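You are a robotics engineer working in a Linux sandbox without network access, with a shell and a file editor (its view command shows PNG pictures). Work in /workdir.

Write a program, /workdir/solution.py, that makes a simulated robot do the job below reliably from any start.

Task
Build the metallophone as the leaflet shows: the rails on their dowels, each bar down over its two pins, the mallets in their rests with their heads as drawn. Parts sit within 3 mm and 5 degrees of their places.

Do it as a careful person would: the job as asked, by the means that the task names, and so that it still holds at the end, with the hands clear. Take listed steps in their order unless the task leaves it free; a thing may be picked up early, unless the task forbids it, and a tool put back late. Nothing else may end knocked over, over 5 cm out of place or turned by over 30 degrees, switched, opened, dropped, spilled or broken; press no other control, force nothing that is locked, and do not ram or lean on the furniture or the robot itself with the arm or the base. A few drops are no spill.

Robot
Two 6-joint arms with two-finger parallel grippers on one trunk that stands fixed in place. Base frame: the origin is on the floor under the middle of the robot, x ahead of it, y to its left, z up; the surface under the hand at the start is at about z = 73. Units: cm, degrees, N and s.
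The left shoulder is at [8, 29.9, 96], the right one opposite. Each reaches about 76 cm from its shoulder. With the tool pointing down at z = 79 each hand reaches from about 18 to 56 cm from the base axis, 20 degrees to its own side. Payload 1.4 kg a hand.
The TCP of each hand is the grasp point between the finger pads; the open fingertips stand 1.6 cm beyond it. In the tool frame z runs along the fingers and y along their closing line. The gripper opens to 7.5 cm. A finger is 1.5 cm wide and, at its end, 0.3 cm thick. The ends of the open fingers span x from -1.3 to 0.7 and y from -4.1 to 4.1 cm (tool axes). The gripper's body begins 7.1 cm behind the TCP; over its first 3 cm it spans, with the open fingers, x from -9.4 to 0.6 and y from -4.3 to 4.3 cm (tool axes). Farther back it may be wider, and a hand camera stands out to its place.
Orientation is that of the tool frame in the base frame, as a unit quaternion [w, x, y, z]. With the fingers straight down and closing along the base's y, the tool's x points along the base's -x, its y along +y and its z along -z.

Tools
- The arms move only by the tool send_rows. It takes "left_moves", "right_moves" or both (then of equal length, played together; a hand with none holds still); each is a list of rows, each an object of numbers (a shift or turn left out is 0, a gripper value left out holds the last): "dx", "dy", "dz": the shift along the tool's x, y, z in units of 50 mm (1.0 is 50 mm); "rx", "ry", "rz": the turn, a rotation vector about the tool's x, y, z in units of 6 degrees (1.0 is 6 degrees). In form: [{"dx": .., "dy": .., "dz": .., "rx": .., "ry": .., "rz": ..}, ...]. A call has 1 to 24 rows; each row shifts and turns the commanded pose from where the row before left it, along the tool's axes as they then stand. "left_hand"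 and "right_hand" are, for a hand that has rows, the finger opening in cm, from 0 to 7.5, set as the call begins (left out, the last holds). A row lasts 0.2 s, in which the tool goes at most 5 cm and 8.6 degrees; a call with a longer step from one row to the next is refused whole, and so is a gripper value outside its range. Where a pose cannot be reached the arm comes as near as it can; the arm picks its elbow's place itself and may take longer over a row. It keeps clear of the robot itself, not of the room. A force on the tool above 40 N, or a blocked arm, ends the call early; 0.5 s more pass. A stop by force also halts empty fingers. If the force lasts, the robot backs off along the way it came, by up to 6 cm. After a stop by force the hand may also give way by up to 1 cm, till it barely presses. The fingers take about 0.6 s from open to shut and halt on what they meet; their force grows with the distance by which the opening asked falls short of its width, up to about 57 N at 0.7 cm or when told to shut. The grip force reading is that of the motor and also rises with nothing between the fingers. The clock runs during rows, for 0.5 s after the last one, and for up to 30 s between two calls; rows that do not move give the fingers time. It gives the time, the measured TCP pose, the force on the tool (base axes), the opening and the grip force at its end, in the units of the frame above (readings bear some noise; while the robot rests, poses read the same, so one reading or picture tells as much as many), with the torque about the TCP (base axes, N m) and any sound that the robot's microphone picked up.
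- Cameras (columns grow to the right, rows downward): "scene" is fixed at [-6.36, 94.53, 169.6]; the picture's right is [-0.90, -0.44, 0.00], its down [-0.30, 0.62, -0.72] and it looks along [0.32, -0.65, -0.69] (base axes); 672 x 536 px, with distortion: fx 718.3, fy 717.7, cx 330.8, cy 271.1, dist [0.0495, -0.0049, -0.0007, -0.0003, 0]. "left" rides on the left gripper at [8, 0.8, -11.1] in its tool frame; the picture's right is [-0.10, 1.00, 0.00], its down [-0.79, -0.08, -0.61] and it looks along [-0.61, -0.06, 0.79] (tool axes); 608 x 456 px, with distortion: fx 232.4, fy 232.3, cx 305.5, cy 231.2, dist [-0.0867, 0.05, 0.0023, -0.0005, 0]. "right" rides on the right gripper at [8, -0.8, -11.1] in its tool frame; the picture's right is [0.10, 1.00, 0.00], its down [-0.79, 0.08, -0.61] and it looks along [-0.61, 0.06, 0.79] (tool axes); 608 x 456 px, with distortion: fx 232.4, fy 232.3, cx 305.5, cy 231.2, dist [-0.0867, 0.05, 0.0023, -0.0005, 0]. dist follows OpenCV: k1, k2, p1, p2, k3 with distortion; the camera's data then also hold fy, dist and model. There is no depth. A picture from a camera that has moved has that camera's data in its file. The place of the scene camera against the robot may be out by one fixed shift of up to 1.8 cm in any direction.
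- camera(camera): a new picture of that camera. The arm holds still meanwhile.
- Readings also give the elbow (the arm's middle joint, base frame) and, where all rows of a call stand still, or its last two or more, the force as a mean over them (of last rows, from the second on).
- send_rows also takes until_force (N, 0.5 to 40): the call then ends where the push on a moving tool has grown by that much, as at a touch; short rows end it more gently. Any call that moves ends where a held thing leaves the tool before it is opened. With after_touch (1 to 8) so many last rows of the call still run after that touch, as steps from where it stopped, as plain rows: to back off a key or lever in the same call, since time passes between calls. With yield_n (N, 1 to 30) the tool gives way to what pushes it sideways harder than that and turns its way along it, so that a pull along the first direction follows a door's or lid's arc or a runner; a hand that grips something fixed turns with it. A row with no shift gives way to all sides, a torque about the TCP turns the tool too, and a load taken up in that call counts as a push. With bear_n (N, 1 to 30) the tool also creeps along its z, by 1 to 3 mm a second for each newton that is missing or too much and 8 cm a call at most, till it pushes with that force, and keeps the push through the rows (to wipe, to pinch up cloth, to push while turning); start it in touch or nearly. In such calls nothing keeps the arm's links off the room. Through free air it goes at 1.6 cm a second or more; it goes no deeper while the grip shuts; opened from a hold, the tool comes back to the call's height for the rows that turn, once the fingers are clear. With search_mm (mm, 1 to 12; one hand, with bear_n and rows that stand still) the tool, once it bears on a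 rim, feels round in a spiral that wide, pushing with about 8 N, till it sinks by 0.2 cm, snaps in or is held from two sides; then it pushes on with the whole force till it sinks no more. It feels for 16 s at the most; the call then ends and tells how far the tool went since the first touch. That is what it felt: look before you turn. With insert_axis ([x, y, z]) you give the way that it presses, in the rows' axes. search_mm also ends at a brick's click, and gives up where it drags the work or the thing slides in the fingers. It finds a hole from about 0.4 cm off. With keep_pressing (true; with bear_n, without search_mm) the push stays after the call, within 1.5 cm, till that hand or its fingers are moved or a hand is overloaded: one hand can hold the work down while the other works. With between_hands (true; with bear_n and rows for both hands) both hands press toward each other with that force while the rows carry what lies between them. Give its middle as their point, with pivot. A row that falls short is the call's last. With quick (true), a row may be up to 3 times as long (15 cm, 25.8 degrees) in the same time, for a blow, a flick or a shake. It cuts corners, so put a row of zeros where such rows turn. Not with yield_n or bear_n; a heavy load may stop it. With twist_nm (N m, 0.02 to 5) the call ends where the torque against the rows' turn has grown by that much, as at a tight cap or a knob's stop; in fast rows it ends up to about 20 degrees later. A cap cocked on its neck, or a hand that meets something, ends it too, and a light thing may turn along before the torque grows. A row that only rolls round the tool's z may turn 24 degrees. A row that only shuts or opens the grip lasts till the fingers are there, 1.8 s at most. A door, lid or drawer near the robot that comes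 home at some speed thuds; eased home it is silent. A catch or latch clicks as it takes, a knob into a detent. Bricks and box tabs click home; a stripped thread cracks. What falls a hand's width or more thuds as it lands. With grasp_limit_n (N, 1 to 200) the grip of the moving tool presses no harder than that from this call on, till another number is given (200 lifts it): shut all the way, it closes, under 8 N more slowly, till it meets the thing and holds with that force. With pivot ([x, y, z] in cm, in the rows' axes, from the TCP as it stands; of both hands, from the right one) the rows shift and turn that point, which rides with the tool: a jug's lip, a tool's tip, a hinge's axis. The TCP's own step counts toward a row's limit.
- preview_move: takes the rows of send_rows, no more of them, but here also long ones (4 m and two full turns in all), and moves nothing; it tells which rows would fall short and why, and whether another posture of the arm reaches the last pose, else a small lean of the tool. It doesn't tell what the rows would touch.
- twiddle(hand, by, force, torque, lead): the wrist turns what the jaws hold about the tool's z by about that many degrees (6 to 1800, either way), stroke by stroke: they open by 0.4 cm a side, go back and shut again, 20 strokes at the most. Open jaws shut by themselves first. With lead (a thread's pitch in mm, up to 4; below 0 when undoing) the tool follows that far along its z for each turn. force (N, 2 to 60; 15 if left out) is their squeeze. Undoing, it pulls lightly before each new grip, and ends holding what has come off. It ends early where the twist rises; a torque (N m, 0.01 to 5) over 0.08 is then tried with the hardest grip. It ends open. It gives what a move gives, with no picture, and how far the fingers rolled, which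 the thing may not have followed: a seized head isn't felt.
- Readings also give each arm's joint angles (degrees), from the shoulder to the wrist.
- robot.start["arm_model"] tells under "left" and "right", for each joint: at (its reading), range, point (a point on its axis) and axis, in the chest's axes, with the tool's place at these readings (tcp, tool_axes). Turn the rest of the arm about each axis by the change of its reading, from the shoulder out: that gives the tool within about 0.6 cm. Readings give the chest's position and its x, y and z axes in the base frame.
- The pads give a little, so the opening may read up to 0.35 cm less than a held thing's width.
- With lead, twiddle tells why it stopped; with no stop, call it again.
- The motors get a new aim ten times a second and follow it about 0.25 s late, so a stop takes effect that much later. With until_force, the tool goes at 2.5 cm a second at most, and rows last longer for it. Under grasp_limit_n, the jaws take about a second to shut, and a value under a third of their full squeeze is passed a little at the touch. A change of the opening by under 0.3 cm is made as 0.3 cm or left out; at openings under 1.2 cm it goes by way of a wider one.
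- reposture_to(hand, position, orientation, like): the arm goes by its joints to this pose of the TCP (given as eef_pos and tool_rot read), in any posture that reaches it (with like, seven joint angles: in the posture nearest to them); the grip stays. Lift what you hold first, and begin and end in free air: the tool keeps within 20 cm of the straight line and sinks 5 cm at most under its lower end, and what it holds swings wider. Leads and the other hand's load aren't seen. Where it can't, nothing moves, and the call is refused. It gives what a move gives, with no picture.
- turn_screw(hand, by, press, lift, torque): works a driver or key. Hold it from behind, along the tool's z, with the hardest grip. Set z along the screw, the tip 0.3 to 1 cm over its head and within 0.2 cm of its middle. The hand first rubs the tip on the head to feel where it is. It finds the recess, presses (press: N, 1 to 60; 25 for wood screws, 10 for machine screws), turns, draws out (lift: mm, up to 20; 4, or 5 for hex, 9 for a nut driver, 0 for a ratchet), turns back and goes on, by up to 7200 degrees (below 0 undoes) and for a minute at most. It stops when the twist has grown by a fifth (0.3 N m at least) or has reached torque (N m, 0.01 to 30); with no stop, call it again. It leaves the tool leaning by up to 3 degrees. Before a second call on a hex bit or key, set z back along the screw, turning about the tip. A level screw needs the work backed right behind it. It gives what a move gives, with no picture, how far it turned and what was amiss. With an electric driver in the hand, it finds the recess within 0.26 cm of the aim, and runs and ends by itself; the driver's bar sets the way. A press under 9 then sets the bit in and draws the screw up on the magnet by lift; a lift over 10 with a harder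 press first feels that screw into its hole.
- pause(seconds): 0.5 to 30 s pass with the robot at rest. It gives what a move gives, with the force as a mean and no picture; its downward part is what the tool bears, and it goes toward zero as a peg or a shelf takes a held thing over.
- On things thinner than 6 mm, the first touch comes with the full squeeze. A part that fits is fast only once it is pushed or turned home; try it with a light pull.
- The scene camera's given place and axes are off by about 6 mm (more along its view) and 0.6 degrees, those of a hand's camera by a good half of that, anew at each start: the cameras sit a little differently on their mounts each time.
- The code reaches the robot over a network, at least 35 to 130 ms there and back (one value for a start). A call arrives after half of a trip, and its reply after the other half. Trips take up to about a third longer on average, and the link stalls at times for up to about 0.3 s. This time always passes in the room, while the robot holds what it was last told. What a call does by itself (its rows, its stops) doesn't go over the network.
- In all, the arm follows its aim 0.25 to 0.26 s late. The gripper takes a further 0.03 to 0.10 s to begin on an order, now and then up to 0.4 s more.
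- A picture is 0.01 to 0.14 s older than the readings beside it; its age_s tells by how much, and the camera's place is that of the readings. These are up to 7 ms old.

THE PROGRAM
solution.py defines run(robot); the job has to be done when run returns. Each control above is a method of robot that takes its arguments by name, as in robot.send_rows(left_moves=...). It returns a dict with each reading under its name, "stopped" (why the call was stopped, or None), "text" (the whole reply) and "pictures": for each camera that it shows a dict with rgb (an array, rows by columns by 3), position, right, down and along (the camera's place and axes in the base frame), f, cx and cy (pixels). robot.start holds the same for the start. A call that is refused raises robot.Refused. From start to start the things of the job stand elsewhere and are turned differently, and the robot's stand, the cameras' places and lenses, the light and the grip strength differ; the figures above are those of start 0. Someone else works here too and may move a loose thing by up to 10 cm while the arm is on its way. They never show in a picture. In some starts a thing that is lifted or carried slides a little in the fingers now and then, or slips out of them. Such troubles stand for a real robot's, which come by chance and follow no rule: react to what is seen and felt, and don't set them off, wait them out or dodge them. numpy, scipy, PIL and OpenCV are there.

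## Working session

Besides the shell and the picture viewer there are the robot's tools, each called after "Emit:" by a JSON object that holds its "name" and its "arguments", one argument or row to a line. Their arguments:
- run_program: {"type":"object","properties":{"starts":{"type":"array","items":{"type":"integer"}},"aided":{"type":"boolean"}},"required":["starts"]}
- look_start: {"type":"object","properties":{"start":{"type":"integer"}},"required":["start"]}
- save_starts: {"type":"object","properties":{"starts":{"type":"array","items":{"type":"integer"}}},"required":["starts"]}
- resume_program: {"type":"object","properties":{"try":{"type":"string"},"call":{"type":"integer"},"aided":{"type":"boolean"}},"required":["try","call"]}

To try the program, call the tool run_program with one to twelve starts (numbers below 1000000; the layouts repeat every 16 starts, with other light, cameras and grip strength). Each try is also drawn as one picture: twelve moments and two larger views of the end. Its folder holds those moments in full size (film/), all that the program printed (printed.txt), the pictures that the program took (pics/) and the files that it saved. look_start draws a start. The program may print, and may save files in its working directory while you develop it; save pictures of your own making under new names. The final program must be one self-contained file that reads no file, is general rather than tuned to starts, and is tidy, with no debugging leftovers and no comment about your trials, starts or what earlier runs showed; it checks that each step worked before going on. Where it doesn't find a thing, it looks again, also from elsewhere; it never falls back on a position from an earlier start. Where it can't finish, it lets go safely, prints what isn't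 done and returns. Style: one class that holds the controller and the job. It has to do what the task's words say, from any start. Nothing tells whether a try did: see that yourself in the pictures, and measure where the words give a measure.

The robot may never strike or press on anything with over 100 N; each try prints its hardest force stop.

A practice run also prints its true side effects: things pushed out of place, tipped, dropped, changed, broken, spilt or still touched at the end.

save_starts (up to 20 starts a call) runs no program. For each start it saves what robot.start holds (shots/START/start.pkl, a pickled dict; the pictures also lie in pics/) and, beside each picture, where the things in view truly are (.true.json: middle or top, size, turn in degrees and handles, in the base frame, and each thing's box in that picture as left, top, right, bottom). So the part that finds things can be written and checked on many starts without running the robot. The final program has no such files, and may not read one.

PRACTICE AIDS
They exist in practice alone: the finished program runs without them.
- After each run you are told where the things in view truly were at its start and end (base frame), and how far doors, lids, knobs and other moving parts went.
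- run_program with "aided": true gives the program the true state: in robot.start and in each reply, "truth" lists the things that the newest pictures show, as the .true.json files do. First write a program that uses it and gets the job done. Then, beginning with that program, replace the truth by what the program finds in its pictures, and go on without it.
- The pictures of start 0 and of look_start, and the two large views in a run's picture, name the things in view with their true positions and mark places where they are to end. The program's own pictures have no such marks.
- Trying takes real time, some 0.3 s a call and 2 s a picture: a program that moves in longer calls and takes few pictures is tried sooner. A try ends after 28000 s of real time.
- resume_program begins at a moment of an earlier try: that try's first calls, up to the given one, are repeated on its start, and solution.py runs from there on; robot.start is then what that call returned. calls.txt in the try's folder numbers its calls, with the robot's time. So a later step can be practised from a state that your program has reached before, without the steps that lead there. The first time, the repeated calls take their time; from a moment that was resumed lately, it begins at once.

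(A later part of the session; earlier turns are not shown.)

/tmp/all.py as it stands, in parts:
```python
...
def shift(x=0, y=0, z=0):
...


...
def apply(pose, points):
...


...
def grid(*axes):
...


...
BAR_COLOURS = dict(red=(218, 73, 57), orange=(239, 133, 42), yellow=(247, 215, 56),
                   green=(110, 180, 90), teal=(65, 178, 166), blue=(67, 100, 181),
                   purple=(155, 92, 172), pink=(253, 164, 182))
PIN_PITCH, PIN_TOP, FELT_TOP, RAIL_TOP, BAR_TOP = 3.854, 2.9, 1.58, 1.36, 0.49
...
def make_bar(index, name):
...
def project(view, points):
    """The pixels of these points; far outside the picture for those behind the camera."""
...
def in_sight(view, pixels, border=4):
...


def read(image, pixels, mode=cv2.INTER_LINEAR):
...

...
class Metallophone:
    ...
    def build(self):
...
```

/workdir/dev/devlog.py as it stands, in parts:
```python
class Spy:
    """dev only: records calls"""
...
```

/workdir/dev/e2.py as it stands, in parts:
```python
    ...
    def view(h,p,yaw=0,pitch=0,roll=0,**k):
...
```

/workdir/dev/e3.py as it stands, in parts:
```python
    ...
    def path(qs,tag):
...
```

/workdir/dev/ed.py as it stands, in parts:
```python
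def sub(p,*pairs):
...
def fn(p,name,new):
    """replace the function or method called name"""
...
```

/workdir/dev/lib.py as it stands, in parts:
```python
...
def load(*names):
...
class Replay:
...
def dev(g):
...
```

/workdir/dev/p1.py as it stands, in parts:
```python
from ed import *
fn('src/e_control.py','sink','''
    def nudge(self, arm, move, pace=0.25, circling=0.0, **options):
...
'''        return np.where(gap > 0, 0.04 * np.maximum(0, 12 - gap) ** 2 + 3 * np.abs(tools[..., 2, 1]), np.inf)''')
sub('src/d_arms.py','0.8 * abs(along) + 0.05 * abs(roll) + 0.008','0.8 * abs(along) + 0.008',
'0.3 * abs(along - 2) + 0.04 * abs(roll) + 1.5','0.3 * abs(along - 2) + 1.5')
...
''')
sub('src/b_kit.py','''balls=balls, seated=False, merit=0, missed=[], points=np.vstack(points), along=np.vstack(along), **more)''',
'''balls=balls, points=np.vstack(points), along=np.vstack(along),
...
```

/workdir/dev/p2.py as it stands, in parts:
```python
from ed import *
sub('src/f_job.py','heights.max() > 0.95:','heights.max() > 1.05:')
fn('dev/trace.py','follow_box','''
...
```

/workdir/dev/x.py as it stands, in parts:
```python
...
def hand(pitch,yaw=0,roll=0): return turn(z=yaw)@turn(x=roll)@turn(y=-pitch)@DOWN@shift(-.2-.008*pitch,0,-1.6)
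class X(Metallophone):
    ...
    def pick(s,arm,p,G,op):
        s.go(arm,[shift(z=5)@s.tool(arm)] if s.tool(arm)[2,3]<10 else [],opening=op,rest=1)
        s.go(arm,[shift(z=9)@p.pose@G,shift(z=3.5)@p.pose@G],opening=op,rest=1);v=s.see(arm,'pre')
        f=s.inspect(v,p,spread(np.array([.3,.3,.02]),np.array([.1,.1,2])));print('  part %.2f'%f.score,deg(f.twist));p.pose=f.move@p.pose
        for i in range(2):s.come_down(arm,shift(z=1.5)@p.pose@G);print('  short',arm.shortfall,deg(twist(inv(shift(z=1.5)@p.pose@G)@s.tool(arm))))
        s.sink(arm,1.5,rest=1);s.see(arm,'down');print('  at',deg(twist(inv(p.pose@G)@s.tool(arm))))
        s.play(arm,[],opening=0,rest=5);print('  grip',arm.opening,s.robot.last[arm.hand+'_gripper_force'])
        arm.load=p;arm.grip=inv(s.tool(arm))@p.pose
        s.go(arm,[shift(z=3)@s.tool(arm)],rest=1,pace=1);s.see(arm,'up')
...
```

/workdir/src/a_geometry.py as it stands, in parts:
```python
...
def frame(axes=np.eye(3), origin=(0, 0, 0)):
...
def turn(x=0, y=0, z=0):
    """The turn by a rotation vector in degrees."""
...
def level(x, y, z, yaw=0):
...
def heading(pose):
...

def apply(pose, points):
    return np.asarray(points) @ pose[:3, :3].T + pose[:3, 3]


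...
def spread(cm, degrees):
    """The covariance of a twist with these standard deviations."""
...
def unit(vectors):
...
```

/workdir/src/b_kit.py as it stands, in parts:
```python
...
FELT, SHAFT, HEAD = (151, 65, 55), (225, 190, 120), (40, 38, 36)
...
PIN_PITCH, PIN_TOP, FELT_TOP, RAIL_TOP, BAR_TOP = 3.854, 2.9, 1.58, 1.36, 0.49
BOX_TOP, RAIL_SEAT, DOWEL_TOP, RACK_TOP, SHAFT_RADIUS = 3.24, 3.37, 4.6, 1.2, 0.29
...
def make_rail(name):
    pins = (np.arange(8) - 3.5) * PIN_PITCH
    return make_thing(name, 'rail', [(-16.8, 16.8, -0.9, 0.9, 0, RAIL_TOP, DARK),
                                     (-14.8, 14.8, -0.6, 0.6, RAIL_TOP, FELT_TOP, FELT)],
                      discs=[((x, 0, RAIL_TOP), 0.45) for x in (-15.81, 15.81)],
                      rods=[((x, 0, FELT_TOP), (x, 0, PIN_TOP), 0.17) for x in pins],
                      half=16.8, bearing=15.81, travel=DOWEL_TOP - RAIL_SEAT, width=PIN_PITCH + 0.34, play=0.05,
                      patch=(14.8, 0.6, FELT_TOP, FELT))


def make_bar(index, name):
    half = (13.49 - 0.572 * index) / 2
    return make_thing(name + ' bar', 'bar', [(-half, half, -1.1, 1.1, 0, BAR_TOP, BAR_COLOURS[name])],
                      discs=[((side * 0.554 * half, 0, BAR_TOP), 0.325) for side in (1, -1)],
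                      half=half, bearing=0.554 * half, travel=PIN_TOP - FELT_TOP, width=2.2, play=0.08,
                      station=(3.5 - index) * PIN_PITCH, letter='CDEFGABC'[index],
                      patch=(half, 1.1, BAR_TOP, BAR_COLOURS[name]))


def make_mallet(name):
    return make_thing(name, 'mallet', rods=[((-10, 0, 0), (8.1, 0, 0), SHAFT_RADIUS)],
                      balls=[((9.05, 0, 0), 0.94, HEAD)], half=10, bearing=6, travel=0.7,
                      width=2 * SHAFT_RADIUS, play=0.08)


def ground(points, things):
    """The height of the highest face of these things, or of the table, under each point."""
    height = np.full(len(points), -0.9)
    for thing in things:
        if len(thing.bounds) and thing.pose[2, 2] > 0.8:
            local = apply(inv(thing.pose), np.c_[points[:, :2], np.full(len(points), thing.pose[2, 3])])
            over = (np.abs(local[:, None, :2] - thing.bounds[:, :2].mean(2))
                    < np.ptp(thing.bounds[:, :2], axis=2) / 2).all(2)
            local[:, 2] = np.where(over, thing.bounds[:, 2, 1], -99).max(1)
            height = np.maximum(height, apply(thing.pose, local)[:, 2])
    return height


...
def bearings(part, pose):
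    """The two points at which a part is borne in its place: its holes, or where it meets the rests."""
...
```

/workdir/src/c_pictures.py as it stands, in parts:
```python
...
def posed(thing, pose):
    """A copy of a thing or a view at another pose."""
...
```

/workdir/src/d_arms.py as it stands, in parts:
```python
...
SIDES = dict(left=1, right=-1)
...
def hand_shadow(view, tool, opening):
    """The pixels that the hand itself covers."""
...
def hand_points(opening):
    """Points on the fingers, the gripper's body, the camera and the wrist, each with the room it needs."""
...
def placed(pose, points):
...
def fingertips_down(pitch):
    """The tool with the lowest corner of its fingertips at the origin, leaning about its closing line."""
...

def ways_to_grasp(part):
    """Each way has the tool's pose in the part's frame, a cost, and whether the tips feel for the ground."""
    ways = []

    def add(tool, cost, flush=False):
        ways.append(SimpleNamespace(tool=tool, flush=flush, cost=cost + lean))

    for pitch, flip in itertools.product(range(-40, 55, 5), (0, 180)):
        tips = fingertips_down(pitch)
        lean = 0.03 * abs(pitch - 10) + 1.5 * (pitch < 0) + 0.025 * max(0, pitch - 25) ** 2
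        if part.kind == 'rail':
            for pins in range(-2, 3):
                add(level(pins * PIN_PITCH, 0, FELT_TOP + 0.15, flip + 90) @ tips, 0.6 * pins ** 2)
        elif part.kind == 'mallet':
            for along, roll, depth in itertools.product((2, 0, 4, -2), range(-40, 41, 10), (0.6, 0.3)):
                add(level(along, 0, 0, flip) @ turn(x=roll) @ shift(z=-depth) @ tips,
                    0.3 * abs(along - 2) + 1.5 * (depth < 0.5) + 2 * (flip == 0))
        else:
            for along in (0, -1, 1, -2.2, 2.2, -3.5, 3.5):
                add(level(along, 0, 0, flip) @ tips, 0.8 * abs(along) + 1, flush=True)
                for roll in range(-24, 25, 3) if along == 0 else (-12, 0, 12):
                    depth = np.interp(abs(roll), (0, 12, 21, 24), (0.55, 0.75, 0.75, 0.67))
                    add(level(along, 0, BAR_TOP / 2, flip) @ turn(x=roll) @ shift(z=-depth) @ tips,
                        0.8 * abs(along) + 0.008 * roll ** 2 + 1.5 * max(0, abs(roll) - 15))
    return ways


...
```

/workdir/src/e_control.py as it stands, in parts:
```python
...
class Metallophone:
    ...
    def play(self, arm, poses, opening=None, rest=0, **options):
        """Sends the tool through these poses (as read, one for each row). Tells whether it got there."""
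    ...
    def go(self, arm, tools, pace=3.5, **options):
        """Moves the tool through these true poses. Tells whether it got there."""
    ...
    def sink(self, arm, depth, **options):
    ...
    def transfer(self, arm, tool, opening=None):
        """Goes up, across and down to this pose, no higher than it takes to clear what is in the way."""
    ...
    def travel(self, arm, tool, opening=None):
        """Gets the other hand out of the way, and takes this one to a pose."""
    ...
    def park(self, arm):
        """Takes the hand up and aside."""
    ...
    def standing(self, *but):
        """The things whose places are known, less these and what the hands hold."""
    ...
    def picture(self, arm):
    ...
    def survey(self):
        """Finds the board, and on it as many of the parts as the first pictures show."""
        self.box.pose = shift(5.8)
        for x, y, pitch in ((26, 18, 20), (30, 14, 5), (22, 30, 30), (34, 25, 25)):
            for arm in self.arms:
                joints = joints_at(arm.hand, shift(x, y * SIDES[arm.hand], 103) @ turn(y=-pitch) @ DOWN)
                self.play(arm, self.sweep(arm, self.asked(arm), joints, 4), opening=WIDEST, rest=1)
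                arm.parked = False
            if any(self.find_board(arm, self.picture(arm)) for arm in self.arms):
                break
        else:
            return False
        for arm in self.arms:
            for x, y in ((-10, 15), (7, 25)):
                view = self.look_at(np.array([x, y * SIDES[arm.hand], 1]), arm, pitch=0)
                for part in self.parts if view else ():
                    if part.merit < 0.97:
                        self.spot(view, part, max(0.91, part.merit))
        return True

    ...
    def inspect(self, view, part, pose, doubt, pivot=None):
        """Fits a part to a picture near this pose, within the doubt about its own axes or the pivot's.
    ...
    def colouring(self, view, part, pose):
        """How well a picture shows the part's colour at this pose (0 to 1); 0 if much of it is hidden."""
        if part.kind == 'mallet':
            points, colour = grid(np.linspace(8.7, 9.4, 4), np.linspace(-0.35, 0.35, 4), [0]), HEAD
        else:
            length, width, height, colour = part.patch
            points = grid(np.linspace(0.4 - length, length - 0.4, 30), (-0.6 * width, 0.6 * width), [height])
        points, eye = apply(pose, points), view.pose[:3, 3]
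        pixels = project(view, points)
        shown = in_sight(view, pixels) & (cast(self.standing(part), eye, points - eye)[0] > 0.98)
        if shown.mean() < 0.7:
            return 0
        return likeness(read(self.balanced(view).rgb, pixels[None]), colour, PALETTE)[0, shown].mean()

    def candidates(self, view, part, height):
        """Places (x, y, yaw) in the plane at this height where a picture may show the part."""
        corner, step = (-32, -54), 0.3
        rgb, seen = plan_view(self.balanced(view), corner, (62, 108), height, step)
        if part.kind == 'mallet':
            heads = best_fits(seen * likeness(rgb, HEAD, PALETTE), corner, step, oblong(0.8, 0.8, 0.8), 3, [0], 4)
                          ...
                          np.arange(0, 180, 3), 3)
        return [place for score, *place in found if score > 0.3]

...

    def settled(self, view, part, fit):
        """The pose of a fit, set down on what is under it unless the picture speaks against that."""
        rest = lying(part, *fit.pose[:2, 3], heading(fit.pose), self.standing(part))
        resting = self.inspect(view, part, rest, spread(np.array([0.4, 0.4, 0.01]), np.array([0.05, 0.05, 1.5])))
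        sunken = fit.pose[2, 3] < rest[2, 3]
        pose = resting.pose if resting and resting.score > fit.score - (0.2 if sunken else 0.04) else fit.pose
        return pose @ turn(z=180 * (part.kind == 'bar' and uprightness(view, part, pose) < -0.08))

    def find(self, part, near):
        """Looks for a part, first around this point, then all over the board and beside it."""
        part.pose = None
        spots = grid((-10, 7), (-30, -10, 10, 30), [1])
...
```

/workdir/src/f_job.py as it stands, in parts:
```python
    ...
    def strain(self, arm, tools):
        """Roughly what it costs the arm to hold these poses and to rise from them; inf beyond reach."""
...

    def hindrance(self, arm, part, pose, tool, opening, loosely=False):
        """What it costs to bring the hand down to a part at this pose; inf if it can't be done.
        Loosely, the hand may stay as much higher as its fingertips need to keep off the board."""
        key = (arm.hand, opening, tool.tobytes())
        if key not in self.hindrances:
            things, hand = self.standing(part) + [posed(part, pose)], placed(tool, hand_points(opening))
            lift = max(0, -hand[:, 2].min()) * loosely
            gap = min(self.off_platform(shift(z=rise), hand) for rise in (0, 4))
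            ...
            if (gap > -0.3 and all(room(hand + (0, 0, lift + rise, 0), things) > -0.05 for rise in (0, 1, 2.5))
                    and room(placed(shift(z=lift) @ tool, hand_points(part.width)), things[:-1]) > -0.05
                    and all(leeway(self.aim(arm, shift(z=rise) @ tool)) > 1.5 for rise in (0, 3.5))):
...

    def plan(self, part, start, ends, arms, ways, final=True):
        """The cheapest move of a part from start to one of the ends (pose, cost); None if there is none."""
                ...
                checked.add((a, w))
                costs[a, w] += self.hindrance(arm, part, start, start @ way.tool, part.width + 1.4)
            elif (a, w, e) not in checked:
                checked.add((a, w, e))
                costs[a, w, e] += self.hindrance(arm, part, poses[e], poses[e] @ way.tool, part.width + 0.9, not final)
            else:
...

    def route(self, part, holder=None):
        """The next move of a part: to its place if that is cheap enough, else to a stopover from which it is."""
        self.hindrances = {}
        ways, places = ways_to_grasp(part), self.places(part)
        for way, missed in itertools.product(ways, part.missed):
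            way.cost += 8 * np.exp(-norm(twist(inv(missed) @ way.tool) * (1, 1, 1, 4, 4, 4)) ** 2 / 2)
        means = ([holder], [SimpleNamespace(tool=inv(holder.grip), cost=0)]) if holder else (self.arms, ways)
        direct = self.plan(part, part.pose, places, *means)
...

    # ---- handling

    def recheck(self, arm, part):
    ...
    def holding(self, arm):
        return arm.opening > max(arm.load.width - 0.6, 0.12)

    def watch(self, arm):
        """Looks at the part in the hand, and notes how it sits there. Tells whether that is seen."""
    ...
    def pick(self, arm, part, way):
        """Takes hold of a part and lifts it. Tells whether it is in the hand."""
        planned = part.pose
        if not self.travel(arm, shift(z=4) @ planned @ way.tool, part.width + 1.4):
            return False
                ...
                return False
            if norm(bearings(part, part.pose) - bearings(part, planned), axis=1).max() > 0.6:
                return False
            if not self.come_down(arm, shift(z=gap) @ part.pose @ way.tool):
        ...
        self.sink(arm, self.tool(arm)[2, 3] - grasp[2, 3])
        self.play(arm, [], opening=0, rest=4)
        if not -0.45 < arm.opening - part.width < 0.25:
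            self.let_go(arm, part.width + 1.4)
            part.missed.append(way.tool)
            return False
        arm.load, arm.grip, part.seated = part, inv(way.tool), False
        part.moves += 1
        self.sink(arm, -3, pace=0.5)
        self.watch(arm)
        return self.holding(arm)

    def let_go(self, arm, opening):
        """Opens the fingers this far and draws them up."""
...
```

```bash
cd /workdir/dev && cat > t20.py <<'EOF'
from lib import *
g=load();dev(g);globals().update(g)
import os,io,contextlib;os.makedirs('/tmp/r'+sys.argv[1],exist_ok=True);os.chdir('/tmp/r'+sys.argv[1])
out=sys.stdout
class D(Dev):
    def snap(s):pass
    def dump(s):pass
    def pick(s,arm,part,way):
        n=len(s.robot.log);ok=super().pick(arm,part,way)
        if arm.load:
            shut=[(i,r) for i,(k,a,r) in enumerate(s.robot.log[n:],n+1) if a.get(arm.hand+'_hand')==0][-1]
            ang=lambda T:(np.degrees(np.arcsin(T[2,1])),np.degrees(np.arcsin(T[0,2])))
            print(shut[0],part.name[:6],arm.hand[0],'flush' if way.flush else '     ','plan roll %3.0f pitch %3.0f'%ang(way.tool),'seen %3.0f %3.0f'%ang(inv(arm.grip)),'plan',inv(way.tool)[:3,3],'seen',arm.grip[:3,3],'w %.2f F %.0f'%(shut[1][arm.hand+'_width'],shut[1][arm.hand+'_gripper_force']),file=out,flush=True)
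        return ok
    def abandon(s,arm):
        print('   DROP',len(s.robot.log),file=out,flush=True);return super().abandon(arm)
    def review(s):raise StopIteration
    def install(s,part):
        if part.kind=='mallet' or s.robot.r.i>300 and sys.argv[1].endswith('34'):raise StopIteration
        return super().install(part)
s=D(Spy(Replay(sys.argv[1])))
with contextlib.redirect_stdout(io.StringIO()):
    try:s.build()
    except Exception as e:print(repr(e),file=out)
EOF
export OMP_NUM_THREADS=1 OPENBLAS_NUM_THREADS=1
(for n in 38 42; do timeout 280 python t20.py 019_start$n > /tmp/g$n.txt 2>&1; done &  for n in 35 40; do timeout 280 python t20.py 019_start$n > /tmp/g$n.txt 2>&1; done; wait); tail -n 30 /tmp/g38.txt /tmp/g42.txt /tmp/g35.txt /tmp/g40.txt
```

```text
==> /tmp/g38.txt <==
20 rail r       plan roll   0 pitch  -0 seen   0   0 plan [1.17 3.85 3.31] seen [1.1  3.84 3.42] w 4.07 F 58
51 rail r       plan roll   0 pitch  -0 seen   0   0 plan [0.83 3.85 3.38] seen [0.67 3.82 3.34] w 4.07 F 58
79 red ba r       plan roll   0 pitch  10 seen   0  10 plan [0.14 0.   1.38] seen [ 0.27 -0.    1.4 ] w 2.09 F 58
99 red ba l flush plan roll   0 pitch  20 seen  -0  20 plan [0.24 0.   1.75] seen [0.1  0.01 1.89] w 2.07 F 58
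123 orange l       plan roll   3 pitch  25 seen   3  25 plan [ 0.12 -0.01  1.46] seen [ 0.05 -0.01  1.33] w 2.09 F 58
148 yellow r       plan roll  -6 pitch  10 seen  -6  10 plan [0.12 0.03 1.28] seen [0.2  0.02 1.37] w 2.09 F 58
167 yellow l flush plan roll   0 pitch  30 seen  -0  30 plan [0.3  0.   1.81] seen [0.33 0.01 1.87] w 2.07 F 58
190 green  l       plan roll  -3 pitch  30 seen  -3  30 plan [0.12 0.01 1.5 ] seen [0.24 0.03 1.55] w 2.09 F 58
   DROP 193
204 green  l       plan roll  -3 pitch  30 seen  -3  30 plan [0.12 0.01 1.5 ] seen [0.17 0.03 1.55] w 2.09 F 59
231 teal b r       plan roll   0 pitch  25 seen   0  25 plan [0.14 0.   1.51] seen [ 0.07 -0.01  1.49] w 2.07 F 58
255 blue b l       plan roll   9 pitch -10 seen   9 -11 plan [ 0.11 -0.04  1.23] seen [ 0.21 -0.05  1.36] w 2.11 F 58
277 blue b r flush plan roll   0 pitch  25 seen   0  25 plan [0.27 0.   1.78] seen [ 0.28 -0.02  1.82] w 2.07 F 58
312 purple r       plan roll   0 pitch  20 seen  -0  20 plan [0.13 0.   1.47] seen [ 0.37 -0.01  1.68] w 2.07 F 58
339 pink b l       plan roll   0 pitch  10 seen   0  10 plan [0.14 0.   1.38] seen [0.24 0.   1.39] w 2.09 F 58
357 pink b r flush plan roll   0 pitch  15 seen   0  15 plan [0.21 0.   1.72] seen [ 0.22 -0.01  1.73] w 2.07 F 58
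RuntimeError('generator raised StopIteration')

==> /tmp/g42.txt <==
21 rail l       plan roll   0 pitch  -0 seen  -0  -0 plan [0.18 0.   3.33] seen [ 0.18 -0.01  3.34] w 4.07 F 60
44 rail l       plan roll   0 pitch   0 seen  -0  -0 plan [0.03 0.   3.37] seen [0.06 0.01 3.29] w 4.07 F 60
61 rail l       plan roll   0 pitch  -0 seen  -0  -0 plan [ 0.33 -7.71  3.37] seen [ 0.39 -7.62  3.49] w 4.07 F 60
108 red ba r       plan roll  15 pitch  30 seen  15  30 plan [ 0.04 -0.06  1.36] seen [ 0.05 -0.06  1.42] w 2.09 F 60
134 orange l       plan roll   0 pitch  10 seen   0  10 plan [0.14 0.   1.38] seen [0.25 0.01 1.34] w 2.09 F 60
162 yellow r       plan roll   6 pitch  25 seen   6  25 plan [ 0.09 -0.03  1.42] seen [ 0.09 -0.03  1.42] w 2.09 F 60
   DROP 163
175 yellow r       plan roll   6 pitch  25 seen   6  25 plan [ 0.09 -0.03  1.42] seen [ 0.12 -0.01  1.41] w 2.09 F 60
199 green  l       plan roll   0 pitch  10 seen  -0  10 plan [0.14 0.   1.38] seen [0.23 0.01 1.54] w 2.05 F 60
222 teal b r       plan roll   0 pitch  15 seen   0  15 plan [0.13 0.   1.43] seen [0.21 0.01 1.48] w 2.05 F 60
257 blue b l       plan roll   0 pitch  15 seen   0  15 plan [0.13 0.   1.43] seen [0.2  0.02 1.34] w 2.09 F 60
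287 purple r       plan roll   0 pitch  10 seen  -0  10 plan [0.14 0.   1.38] seen [0.23 0.02 1.41] w 2.09 F 60
312 pink b l       plan roll  -6 pitch  25 seen  -6  25 plan [0.09 0.03 1.42] seen [0.13 0.04 1.44] w 2.05 F 60
RuntimeError('generator raised StopIteration')

==> /tmp/g35.txt <==
21 rail l       plan roll   0 pitch  -0 seen   0   0 plan [ 1.17 -0.    3.31] seen [ 1.22 -0.04  3.45] w 4.07 F 53
113 rail l       plan roll   0 pitch  -0 seen  -0  -0 plan [ 0.49 -3.85  3.39] seen [ 0.61 -3.87  3.35] w 4.07 F 53
142 red ba r       plan roll   0 pitch  10 seen   0  10 plan [0.14 0.   1.38] seen [0.2  0.03 1.31] w 2.07 F 53
160 red ba l flush plan roll   0 pitch  15 seen  -0  15 plan [0.21 0.   1.72] seen [ 0.32 -0.04  1.69] w 2.07 F 53
185 orange l       plan roll   0 pitch  15 seen   0  15 plan [0.13 0.   1.43] seen [ 0.14 -0.03  1.37] w 2.07 F 53
209 yellow r       plan roll   6 pitch  -0 seen   6  -0 plan [ 0.18 -0.03  1.19] seen [ 0.18 -0.03  1.19] w 2.11 F 53
   DROP 210
222 yellow r       plan roll   6 pitch  -5 seen   6  -5 plan [ 0.15 -0.03  1.24] seen [ 0.1  -0.01  1.08] w 2.11 F 53
241 yellow l flush plan roll   0 pitch  20 seen   0  20 plan [0.24 0.   1.75] seen [ 0.25 -0.05  1.74] w 2.07 F 53
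266 green  l       plan roll   0 pitch  20 seen   0  20 plan [0.13 0.   1.47] seen [ 0.14 -0.05  1.5 ] w 2.07 F 54
291 teal b r       plan roll  15 pitch  30 seen  15  30 plan [ 0.04 -0.06  1.36] seen [ 0.21 -0.04  1.54] w 2.11 F 53
323 blue b l       plan roll  -9 pitch  25 seen  -8  25 plan [0.07 0.04 1.37] seen [0.2  0.   1.41] w 2.07 F 53
349 purple r       plan roll  -3 pitch  30 seen  -3  30 plan [0.12 0.01 1.5 ] seen [0.27 0.05 1.5 ] w 2.07 F 52
376 pink b l       plan roll -12 pitch  30 seen -12  30 plan [0.04 0.05 1.37] seen [ 0.04 -0.    1.39] w 2.11 F 53
RuntimeError('generator raised StopIteration')

==> /tmp/g40.txt <==
20 rail r       plan roll   0 pitch  -0 seen  -0   0 plan [1.   0.   3.35] seen [0.93 0.01 3.39] w 4.07 F 53
45 rail r       plan roll   0 pitch  -0 seen   0   0 plan [0.66 0.   3.39] seen [0.66 0.01 3.33] w 4.07 F 53
73 red ba r       plan roll   6 pitch  30 seen   6  30 plan [ 0.1  -0.03  1.46] seen [ 0.03 -0.    1.34] w 2.09 F 53
98 orange l       plan roll -12 pitch  25 seen -12  25 plan [0.05 0.05 1.32] seen [0.22 0.06 1.44] w 2.11 F 53
124 yellow r       plan roll -15 pitch  30 seen -15  30 plan [0.04 0.06 1.36] seen [0.14 0.09 1.33] w 2.11 F 53
150 green  r       plan roll -12 pitch  30 seen -12  30 plan [0.04 0.05 1.37] seen [0.13 0.05 1.48] w 2.11 F 53
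174 teal b r       plan roll   0 pitch  20 seen   0  20 plan [0.13 0.   1.47] seen [0.18 0.01 1.66] w 2.07 F 53
202 blue b l       plan roll   6 pitch -25 seen   6 -25 plan [ 0.09 -0.03  1.42] seen [-0.15 -0.06  1.04] w 2.13 F 53
   DROP 205
216 blue b l       plan roll   6 pitch -25 seen   6 -25 plan [ 0.09 -0.03  1.42] seen [-0.09 -0.06  1.28] w 2.09 F 53
235 blue b r flush plan roll   0 pitch  15 seen   0  15 plan [0.21 0.   1.72] seen [0.16 0.   1.79] w 2.07 F 53
260 purple r       plan roll  -3 pitch  15 seen  -3  15 plan [0.12 0.01 1.38] seen [0.3  0.03 1.35] w 2.09 F 52
284 pink b l       plan roll   0 pitch -10 seen  -0 -11 plan [ 0.14 -0.    1.38] seen [ 0.1  -0.    1.43] w 2.09 F 53
302 pink b r flush plan roll   0 pitch  15 seen   0  15 plan [0.21 0.   1.72] seen [0.28 0.01 1.74] w 2.07 F 53
RuntimeError('generator raised StopIteration')
```

```bash
cd /workdir && ls runs/019_start34/pics | sed -n '108,130p' | tr '\n' ' '; python - <<'EOF'
import pickle,cv2,numpy as np
st,log=pickle.load(open('/workdir/runs/019_start34/log.pkl','rb'))
ns=[n for n,(k,a,r) in enumerate(log,1) if k=='camera' and n>279][:3]+[439]
print(ns)
ims=[]
for n in ns:
    k,a,r=log[n-1];im=r['pictures'][a['camera']]['rgb'][40:300,150:460,::-1];ims.append(cv2.resize(im,None,fx=2,fy=2,interpolation=cv2.INTER_CUBIC))
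cv2.imwrite('/workdir/v/a.png',np.vstack([np.hstack(ims[:2]),np.hstack(ims[2:])]))
EOF
```

```text
160_left.png 162_left.json 162_left.png 168_left.json 168_left.png 170_left.json 170_left.png 173_left.json 173_left.png 175_left.json 175_left.png 177_left.json 177_left.png 179_left.json 179_left.png 181_left.json 181_left.png 185_left.json 185_left.png 188_left.json 188_left.png 191_right.json 191_right.png [283, 285, 287, 439]
```

View /workdir/v/a.png

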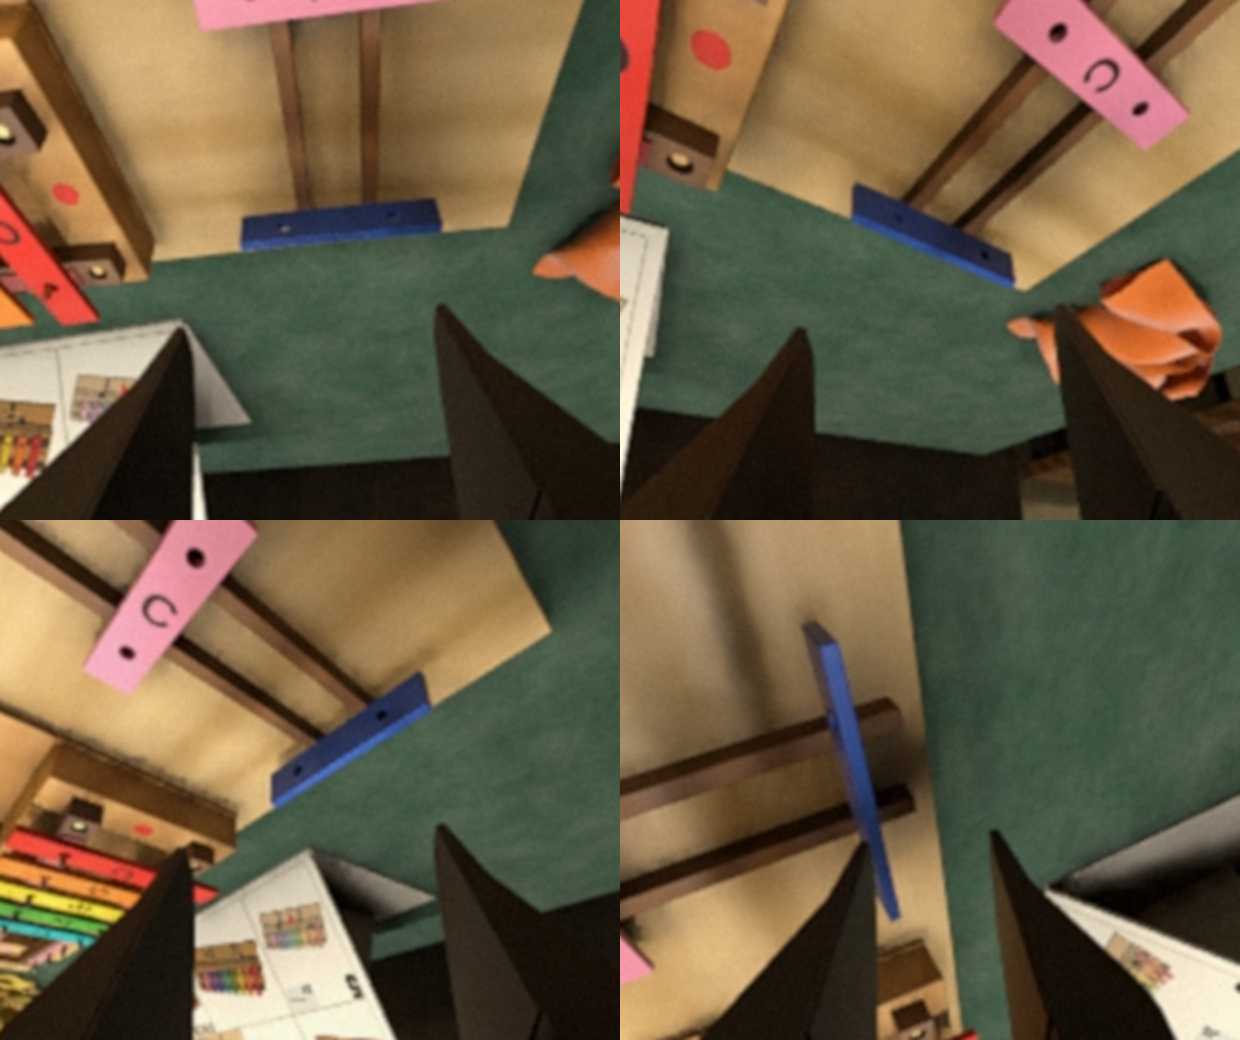

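```bash
cd /workdir/dev && cp -r ../src /tmp/src019 && cat > t21.py <<'EOF'
# collects views + bar poses of a run for letter tests
from lib import *
g=load();dev(g);globals().update(g)
import os,io,contextlib;os.makedirs('/tmp/r'+sys.argv[1],exist_ok=True);os.chdir('/tmp/r'+sys.argv[1])
D_=[]
class D(Dev):
    def snap(s):pass
    def dump(s):pass
    def keep(s,tag,view,part,pose):
        if part.kind=='bar':D_.append((tag,view.n,part.name,pose,{k:(v.astype(np.uint8) if k=='rgb' else v) for k,v in vars(view).items() if k in('rgb','pose','hidden','dist','focal','middle')}))
    def settled(s,view,part,fit):
        p=super().settled(view,part,fit);s.keep('settled',view,part,p);return p
    def confirm(s,view,part,place):
        ok=super().confirm(view,part,place)
        if ok:s.keep('confirm',view,part,part.pose)
        return ok
    def review(s):raise StopIteration
    def install(s,part):
        if part.kind=='mallet':raise StopIteration
        return super().install(part)
s=D(Spy(Replay(sys.argv[1])))
with contextlib.redirect_stdout(io.StringIO()):
    try:s.build()
    except Exception as e:pass
pickle.dump(D_,open('/tmp/letters_%s.pkl'%sys.argv[1],'wb'));print(len(D_))
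EOF
export OMP_NUM_THREADS=1 OPENBLAS_NUM_THREADS=1
(for n in 38 42; do timeout 280 python t21.py 019_start$n; done &  for n in 47 40; do timeout 280 python t21.py 019_start$n; done; wait)
cat > t22.py <<'EOF'
from lib import *
g=load();globals().update(g)
bars={n+' bar':make_bar(i,n) for i,n in enumerate(BAR_COLOURS)}
def letter(view,bar,pose):
    cells = grid(np.linspace(0.95, -0.95, 39), np.linspace(0.85, -0.85, 35), [BAR_TOP]).reshape(39, 35, 3)
    pixels = project(view, apply(pose, cells))
    seen = -np.log(read(view.rgb, pixels, cv2.INTER_CUBIC).sum(2).clip(0) + 30)
    seen -= cv2.GaussianBlur(seen, (0, 0), 6)
    ink = cv2.putText(np.zeros((60, 60), np.uint8), bar.letter, (8, 50), cv2.FONT_HERSHEY_SIMPLEX, 1.6, 255, 5)
    x, y, width, height = cv2.boundingRect(ink)
    ink = cv2.GaussianBlur(np.pad(cv2.resize(ink[y:y + height, x:x + width], (23, 27)), 3).astype(np.float32), (0, 0), 1.8)/255
    r=[cv2.matchTemplate(seen, cv2.rotate(ink, cv2.ROTATE_180) if flip else ink, cv2.TM_CCOEFF_NORMED).max() for flip in (0,1)]
    a=max(cv2.matchTemplate(seen, cv2.rotate(ink, cv2.ROTATE_180) if flip else ink, cv2.TM_CCOEFF).max() for flip in (0,1))/ink.var()/ink.size
    area=cv2.contourArea(pixels[[0,0,-1,-1],[0,-1,-1,0]].astype(np.float32))
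    return max(r),a,area,in_sight(view,pixels).mean(),r[0]-r[1]
R={}
for f in glob.glob('/tmp/letters_*.pkl'):
    for tag,n,name,pose,v in pickle.load(open(f,'rb')):
        v=SimpleNamespace(**v);v.rgb=v.rgb.astype(np.float32);b=bars[name]
        R.setdefault(name,[]).append((*letter(v,b,pose),*letter(v,b,pose@shift((b.bearing+b.half+.3)/2*np.sign(apply(inv(pose),v.pose[:3,3])[0])))[:4]))
for k,r in R.items():
    r=np.array(r);ok=(r[:,3]>.8);big=ok&(r[:,2]>200)
    print(k,len(r),ok.sum(),big.sum(),'corr',np.percentile(r[big,0],[0,10,50]),'amp',np.percentile(r[big,1],[0,10,50]),'dir',np.percentile(r[big,4],[0,10,50]),'small: corr',r[ok&~big,0].min(initial=9).round(2),r[ok&~big,1].min(initial=9).round(2),'blank corr',np.percentile(r[big&(r[:,8]>.8),5],[50,100]),'amp',np.percentile(r[big&(r[:,8]>.8),6],[50,90,100]))
EOF
python t22.py
```

```text
32
48
41
36
red bar 19 19 16 corr [0.8  0.82 0.86] amp [0.29 0.39 0.57] dir [0.23 0.24 0.26] small: corr 0.74 0.12 blank corr [0.13 0.2 ] amp [0.01 0.02 0.02]
yellow bar 23 23 19 corr [0.75 0.77 0.79] amp [0.57 0.63 0.85] dir [0.37 0.39 0.43] small: corr 0.56 0.06 blank corr [0.19 0.31] amp [0.01 0.03 0.07]
green bar 19 19 16 corr [0.69 0.7  0.72] amp [0.38 0.48 0.52] dir [0.48 0.53 0.58] small: corr 0.75 0.24 blank corr [0.25 0.6 ] amp [0.01 0.06 0.06]
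purple bar 16 16 13 corr [0.72 0.78 0.84] amp [0.46 0.56 0.7 ] dir [0.02 0.02 0.04] small: corr 0.63 0.09 blank corr [0.16 0.28] amp [0.01 0.02 0.02]
pink bar 22 22 20 corr [0.82 0.84 0.86] amp [0.51 0.73 0.89] dir [0.23 0.24 0.26] small: corr 0.92 0.29 blank corr [0.07 0.38] amp [0.01 0.02 0.05]
orange bar 16 16 16 corr [0.86 0.86 0.89] amp [0.47 0.6  0.75] dir [0.12 0.12 0.14] small: corr 9.0 9.0 blank corr [0.17 0.38] amp [0.   0.02 0.05]
blue bar 26 26 22 corr [0.7  0.72 0.79] amp [0.24 0.26 0.49] dir [0.5  0.56 0.62] small: corr 0.85 0.22 blank corr [0.19 0.62] amp [0.01 0.04 0.12]
teal bar 16 16 12 corr [0.72 0.8  0.83] amp [0.52 0.53 0.64] dir [0.09 0.16 0.17] small: corr 0.88 0.36 blank corr [0.14 0.28] amp [0.02 0.03 0.04]
```

```bash
cd /workdir/dev && cat > /tmp/p.py <<'EOF'
import sys;sys.path.insert(0,'/workdir/dev')
from ed import *
sub('src/a_geometry.py','''def apply(pose, points):''','''def banking(pose):
    """By how many degrees a pose is rolled about its own x."""
    return np.degrees(np.arctan2(pose[2, 1], pose[2, 2]))


def apply(pose, points):''')
sub('src/b_kit.py',
"width=PIN_PITCH + 0.34, play=0.05,\n                      patch=(14.8, 0.6, FELT_TOP, FELT))",
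"width=PIN_PITCH + 0.34, play=0.05,\n                      section=(1.8, FELT_TOP), patch=(14.8, 0.6, FELT_TOP, FELT))",
"discs=[((side * 0.554 * half, 0, BAR_TOP), 0.325) for side in (1, -1)],",
"discs=[((side * 0.554 * half, 0, z), 0.325) for side in (1, -1) for z in (0, BAR_TOP)],",
"patch=(half, 1.1, BAR_TOP, BAR_COLOURS[name]))","section=(2.2, BAR_TOP), patch=(half, 1.1, BAR_TOP / 2, BAR_COLOURS[name]))",
"width=2 * SHAFT_RADIUS, play=0.08)","width=2 * SHAFT_RADIUS, play=0.08, section=(0, 0))",
"        if len(thing.bounds) and thing.pose[2, 2] > 0.8:","        if len(thing.bounds) and thing.pose[2, 2] > 0.8:",
)
fn('src/b_kit.py','lying','''
def lying(part, x, y, yaw, things, roll=0):
    """The pose in which a part comes to rest on these things, with its middle over (x, y)."""
    stations = np.linspace(0.1 - part.half, part.half - 0.1, int(7 * part.half))
    section = apply(turn(x=roll), grid([0], (-0.5, 0, 0.5), (0, 1)) * (0, *part.section))
    points = apply(level(x, y, 0, yaw), grid(stations, 0.55 * section[:, 1], [0]))
    needed = (ground(points, things).reshape(len(stations), -1) - section[:, 2]).max(1)
    mallet = part.kind == 'mallet'
    if mallet:
        needed += np.sqrt(np.maximum(0.94 ** 2 - (stations - 9.05) ** 2, SHAFT_RADIUS ** 2))
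    slopes = np.linspace(-0.6, 0.6, 241)
    middles = (needed - slopes[:, None] * stations).max(1)
    best = (middles + slopes * 3 * mallet + 0.05 * np.abs(slopes)).argmin()
    return level(x, y, middles[best], yaw) @ turn(y=-np.degrees(np.arctan(slopes[best]))) @ turn(x=roll)


def quarters(part, pose):
    """By how many quarter turns a part at this pose lies rolled over."""
    return 0 if part.kind == 'mallet' else round(banking(pose) / 90)
''')
fn('src/c_pictures.py','uprightness','''
def lettered(view, bar, pose):
    """The pose of a bar, turned so that its letter is where the picture shows it, upright, or is on the
    far side if the picture shows a blank face."""
    over = shift(z=BAR_TOP) @ turn(x=180)
    facing = pose if apply(inv(pose), view.pose[:3, 3])[2] > 0 else pose @ over
    cells = grid(np.linspace(0.95, -0.95, 39), np.linspace(0.85, -0.85, 35), [BAR_TOP]).reshape(39, 35, 3)
    pixels = project(view, apply(facing, cells))
    if in_sight(view, pixels).mean() < 0.8:
        return pose
    seen = -np.log(read(view.rgb, pixels, cv2.INTER_CUBIC).sum(2).clip(0) + 30)
    seen -= cv2.GaussianBlur(seen, (0, 0), 6)
    ink = cv2.putText(np.zeros((60, 60), np.uint8), bar.letter, (8, 50), cv2.FONT_HERSHEY_SIMPLEX, 1.6, 255, 5)
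    x, y, width, height = cv2.boundingRect(ink)
    ink = np.pad(cv2.resize(ink[y:y + height, x:x + width], (23, 27)), 3).astype(np.float32) / 255
    ink = cv2.GaussianBlur(ink, (0, 0), 1.8)
    inks = ink, cv2.rotate(ink, cv2.ROTATE_180)
    up, down = (cv2.matchTemplate(seen, ink, cv2.TM_CCOEFF_NORMED).max() for ink in inks)
    darkness = max(cv2.matchTemplate(seen, ink, cv2.TM_CCOEFF).max() for ink in inks) / ink.var() / ink.size
    large = cv2.contourArea(pixels[[0, 0, -1, -1], [0, -1, -1, 0]].astype(np.float32)) > 200
    if max(up, down) > 0.55 and darkness > 0.13:
        return facing @ turn(z=180 * (down > up + (0.015 if large else 0.08)))
    return facing @ over if large and darkness < 0.1 else pose
''')
fn('src/d_arms.py','ways_to_grasp','''
def ways_to_grasp(part, quarter=0):
    """The ways for a part that lies rolled over by so many quarter turns. Each has the tool's pose in the
    part's frame, a cost, and whether the tips feel for the ground."""
    ways, thickness = [], part.section[1]
    middle = shift(z=thickness / 2) @ turn(x=-90 * quarter)

    def add(tool, cost, flush=False):
        ways.append(SimpleNamespace(tool=tool, flush=flush, cost=cost + lean))

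    for pitch, flip in itertools.product(range(-40, 55, 5), (0, 180)):
        tips = fingertips_down(pitch)
        lean = 0.03 * abs(pitch - 10) + 1.5 * (pitch < 0) + 0.025 * max(0, pitch - 25) ** 2
        if part.kind == 'rail' and not quarter:
            for pins in range(-2, 3):
                add(level(pins * PIN_PITCH, 0, FELT_TOP + 0.15, flip + 90) @ tips, 0.6 * pins ** 2)
        elif part.kind == 'mallet':
            for along, roll, depth in itertools.product((2, 0, 4, -2), range(-40, 41, 10), (0.6, 0.3)):
                add(level(along, 0, 0, flip) @ turn(x=roll) @ shift(z=-depth) @ tips,
                    0.3 * abs(along - 2) + 1.5 * (depth < 0.5) + 2 * (flip == 0))
        else:
            for along in (0, -1, 1, -2.2, 2.2, -3.5, 3.5):
                if quarter % 2 == 0:
                    add(middle @ level(along, 0, -thickness / 2, flip) @ tips, 0.8 * abs(along) + 1, flush=True)
                for roll in range(-24, 25, 3) if along == 0 else (-12, 0, 12):
                    depth = 0.2 if quarter % 2 else np.interp(abs(roll), (0, 12, 21, 24), (0.55, 0.75, 0.75, 0.67))
                    add(middle @ level(along, 0, 0, flip) @ turn(x=roll) @ shift(z=-depth) @ tips,
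                        0.8 * abs(along) + 0.008 * roll ** 2 + 1.5 * max(0, abs(roll) - 15))
    return ways


def by_faces(part, tool):
    """Whether a tool at this pose in the part's frame closes on the part's top and underside."""
    return part.kind != 'mallet' and abs(tool[2, 1]) > 0.7


def span(part, tool):
    """How wide the part is between the fingers of a tool at this pose in the part's frame."""
    return part.section[1] if by_faces(part, tool) else part.width


def gripped(part, tool):
    """The part's pose in the tool's frame once the fingers have shut: they draw its faces flat against them."""
    middle = shift(z=part.section[1] / 2)
    askew = np.degrees(np.arctan(tool[1, 1] / tool[2, 1])) if by_faces(part, tool) else 0
    return inv(tool) @ middle @ turn(x=-askew) @ inv(middle)
''')
sub('src/e_control.py',
"            points = grid(np.linspace(0.4 - length","            points = grid(np.linspace(0.4 - length",
"if score > 0.3]","if score > 0.22]",
"if part.merit < 0.97:\n                        self.spot(view, part, max(0.91, part.merit))","if part.merit < 0.97:\n                        self.spot(view, part, max(0.91, part.merit), rolls=[0])",
)
fn('src/e_control.py','spot','''
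    def spot(self, view, part, demand=0.91, rolls=(0, 90, -90, 30, -30, 60, -60)):
        """Searches a picture for a part, flat or rolled over, and notes its pose. Tells whether it is there."""
        eye, others = view.pose[:3, 3], self.standing(part)
        top = (0, 0, 0 if part.kind == 'mallet' else part.patch[2])
        twins = [other for other in others if other.name == part.name]
        for height in (1.4, 5):
            fits = []
            for (x, y, yaw), roll in itertools.product(self.candidates(view, part, height),
                                                       [0] if part.kind == 'mallet' else rolls):
                ray = np.array([x, y, height]) - eye
                for _ in range(3):
                    pose = lying(part, x, y, yaw, others, roll)
                    x, y, _ = eye + ray * (apply(pose, top)[2] - eye[2]) / ray[2]
                sight = np.r_[unit(ray) @ pose[:3, :3], 0, 0, 0]
                doubt = spread(np.array([0.6, 0.3, 0.4 if roll else 0.1]), np.array([8 if roll % 90 else 3, 3, 2.5]))
                fit = self.inspect(view, part, pose, doubt + 0.5 * np.outer(sight, sight))
                if fit and not any(norm(fit.pose[:2, 3] - twin.pose[:2, 3]) < 1.5 for twin in twins):
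                    fit.colour = self.colouring(view, part, fit.pose)
                    fit.merit = (fit.score + 0.2 * fit.colour - 0.03 * bool(roll)) * (fit.colour > 0.3)
                    fits.append(fit)
            best = max(fits, key=lambda fit: fit.merit, default=None)
            if best and best.merit > demand:
                part.pose, part.merit = self.settled(view, part, best), best.merit
                return True
        return False
''')
fn('src/e_control.py','settled','''
    def settled(self, view, part, fit):
        """The pose of a fit, set down on what is under it unless the picture speaks against that."""
        roll = 90 * quarters(part, fit.pose)
        rest = lying(part, *fit.pose[:2, 3], heading(fit.pose), self.standing(part), roll)
        upright = rest @ turn(x=-roll)
        resting = self.inspect(view, part, rest, spread(np.array([0.4, 0.4, 0.01]), np.array([0.05, 0.05, 1.5])), upright)
        sunken = fit.pose[2, 3] < rest[2, 3] and abs(banking(fit.pose) - roll) < 8
        pose = resting.pose if resting and resting.score > fit.score - (0.2 if sunken else 0.04) else fit.pose
        return lettered(view, part, pose) if part.kind == 'bar' else pose
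''')
sub('src/f_job.py',
"""    def hindrance(self, arm, part, pose, tool, opening, loosely=False):
        \"\"\"What it costs to bring the hand down to a part at this pose; inf if it can't be done.
        Loosely, the hand may stay as much higher as its fingertips need to keep off the board.\"\"\"
        key = (arm.hand, opening, tool.tobytes())
        if key not in self.hindrances:
            things, hand = self.standing(part) + [posed(part, pose)], placed(tool, hand_points(opening))
""","""    def hindrance(self, arm, part, pose, way, extra, loosely=False):
        \"\"\"What it costs to bring the hand, opened by so much extra, down to a part at this pose; inf if it can't
        be done. Loosely, the hand may stay as much higher as its fingertips need to keep off the board.\"\"\"
        tool, width = pose @ way.tool, span(part, way.tool)
        key = (arm.hand, extra, tool.tobytes())
        if key not in self.hindrances:
            things, hand = self.standing(part) + [posed(part, pose)], placed(tool, hand_points(width + extra))
""",
"hand_points(part.width)), things[:-1])","hand_points(width)), things[:-1])",
"self.hindrance(arm, part, start, start @ way.tool, part.width + 1.4)","self.hindrance(arm, part, start, way, 1.4)",
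"self.hindrance(arm, part, poses[e], poses[e] @ way.tool, part.width + 0.9, not final)","self.hindrance(arm, part, poses[e], way, 0.9, not final)",
"""        \"\"\"The next move of a part: to its place if that is cheap enough, else to a stopover from which it is.\"\"\"
        self.hindrances = {}
        ways, places = ways_to_grasp(part), self.places(part)
""","""        \"\"\"The next move of a part: to its place if that is cheap enough, else to a stopover from which it is.
        One that lies rolled over is only picked up.\"\"\"
        self.hindrances = {}
        quarter = 0 if holder else quarters(part, part.pose)
        ways, places = ways_to_grasp(part, quarter), self.places(part)
""",
"""        means = ([holder]""","""        if quarter:
            return self.plan(part, part.pose, [(part.pose, 0)], self.arms, ways)
        means = ([holder]""",
"""    # ---- handling
""","""    def meeting(self, giver, taker):
        \"\"\"A pose in the air at which the taker can get the giver's part by its top, and the way; or None.\"\"\"
        part, held = giver.load, inv(giver.grip)
        turns = np.array([turn(z=yaw) @ turn(y=pitch) @ turn(x=roll) for yaw, pitch, roll
                          in grid(range(0, 360, 30), range(-90, 91, 30), range(0, 360, 15))])
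        poses = inv(self.anchor) @ shift(36, 0, 95) @ turns

        def effort(arm, tool):
            tools = poses @ tool
            apart = SIDES[arm.hand] * (self.anchor @ tools @ (-4.4, 0, -16.6, 1))[:, 1]
            return (self.strain(arm, tools) + self.strain(arm, tools @ shift(z=-6)) + 2 * np.maximum(0, 12 - apart)
                    + 20 * np.maximum(0, tools[:, 2, 2] + 0.2))

        first, giving, choices = effort(giver, held), placed(held, hand_points(giver.opening)), []
        for way in ways_to_grasp(part):
            if not way.flush and abs(way.tool[2, 1]) < 0.01:
                costs = first + effort(taker, way.tool) + 0.3 * way.cost
                choices.append((costs.min(), poses[costs.argmin()], way))
        for cost, pose, way in sorted(choices, key=lambda choice: choice[0]):
            taking = placed(way.tool, hand_points(part.width + 2))
            gaps = norm(giving[:, None, :3] - taking[:, :3], axis=2) - giving[:, 3:] - taking[:, 3]
            if np.isfinite(cost) and gaps.min() > 0.7:
                return pose, way

    # ---- handling
""",
"        return arm.opening > max(arm.load.width - 0.6, 0.12)","        return arm.opening > max(span(arm.load, inv(arm.grip)) - 0.6, 0.12)",
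"""        planned = part.pose
        if not self.travel(arm, shift(z=4) @ planned @ way.tool, part.width + 1.4):""","""        planned = part.pose
        if not self.travel(arm, shift(z=4) @ planned @ way.tool, span(part, way.tool) + 1.4):""",
"""            if norm(bearings(part, part.pose) - bearings(part, planned), axis=1).max() > 0.6:
                return False""","""            if (norm(bearings(part, part.pose) - bearings(part, planned), axis=1).max() > 0.6
                    or part.pose[:3, 2] @ planned[:3, 2] < 0.98 and part.kind != 'mallet'):
                return False""",
"""        self.play(arm, [], opening=0, rest=4)
        if not -0.45 < arm.opening - part.width < 0.25:
            self.let_go(arm, part.width + 1.4)
            part.missed.append(way.tool)
            return False
        arm.load, arm.grip, part.seated = part, inv(way.tool), False
        part.moves += 1
        self.sink(arm, -3, pace=0.5)
        self.watch(arm)
        return self.holding(arm)
""","""        if not self.shut(arm, part, way):
            self.let_go(arm, span(part, way.tool) + 1.4)
            part.missed.append(way.tool)
            return False
        part.seated, part.moves = False, part.moves + 1
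        self.sink(arm, -3, pace=0.5)
        self.watch(arm)
        return self.holding(arm)

    def shut(self, arm, part, way):
        \"\"\"Shuts the fingers on a part. Tells whether they stop at its width.\"\"\"
        self.play(arm, [], opening=0, rest=4)
        if -0.4 < arm.opening - span(part, way.tool) < 0.25:
            arm.load, arm.grip = part, gripped(part, way.tool)
        return arm.load is part

    def hand_over(self, giver):
        \"\"\"Passes a part that is held by the wrong side to the other hand. Gives the arm that then has it.\"\"\"
        part, taker = giver.load, next(arm for arm in self.arms if arm is not giver)
        meeting = self.meeting(giver, taker)
        if not (meeting and self.travel(giver, meeting[0] @ inv(giver.grip))):
            return giver
        (pose, way), taker.parked = meeting, False
        if not self.transfer(taker, pose @ way.tool @ shift(z=-9), part.width + 2):
            return giver
        for gap, cm, degrees in ((5, 1, 4), (2.5, 0.4, 2), (0, 0.3, 1.5)):
            view = self.picture(taker)
            view.hidden |= hand_shadow(view, pose @ inv(giver.grip), giver.opening, body=False)
            fit = self.holding(giver) and self.inspect(view, part, pose, spread(cm, degrees))
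            if not (fit and fit.score > 0.5 and self.go(taker, [fit.pose @ way.tool @ shift(z=-gap)], pace=1, rest=1)):
                break
            pose = fit.pose
        else:
            if self.shut(taker, part, way):
                giver, taker = taker, giver
                taker.load = None
            self.play(taker, [], opening=span(part, way.tool) + 2, rest=3)
        self.go(taker, [self.tool(taker) @ shift(z=-6)], pace=1.5)
        self.park(taker)
        if part.kind == 'bar' and self.holding(giver):
            view = self.picture(giver)
            tool = view.pose @ inv(giver.mount)
            giver.grip = inv(tool) @ lettered(view, part, self.sight(giver, view) or tool @ giver.grip)
        return giver
""",
)
EOF
echo
```

```text
(no output)
```

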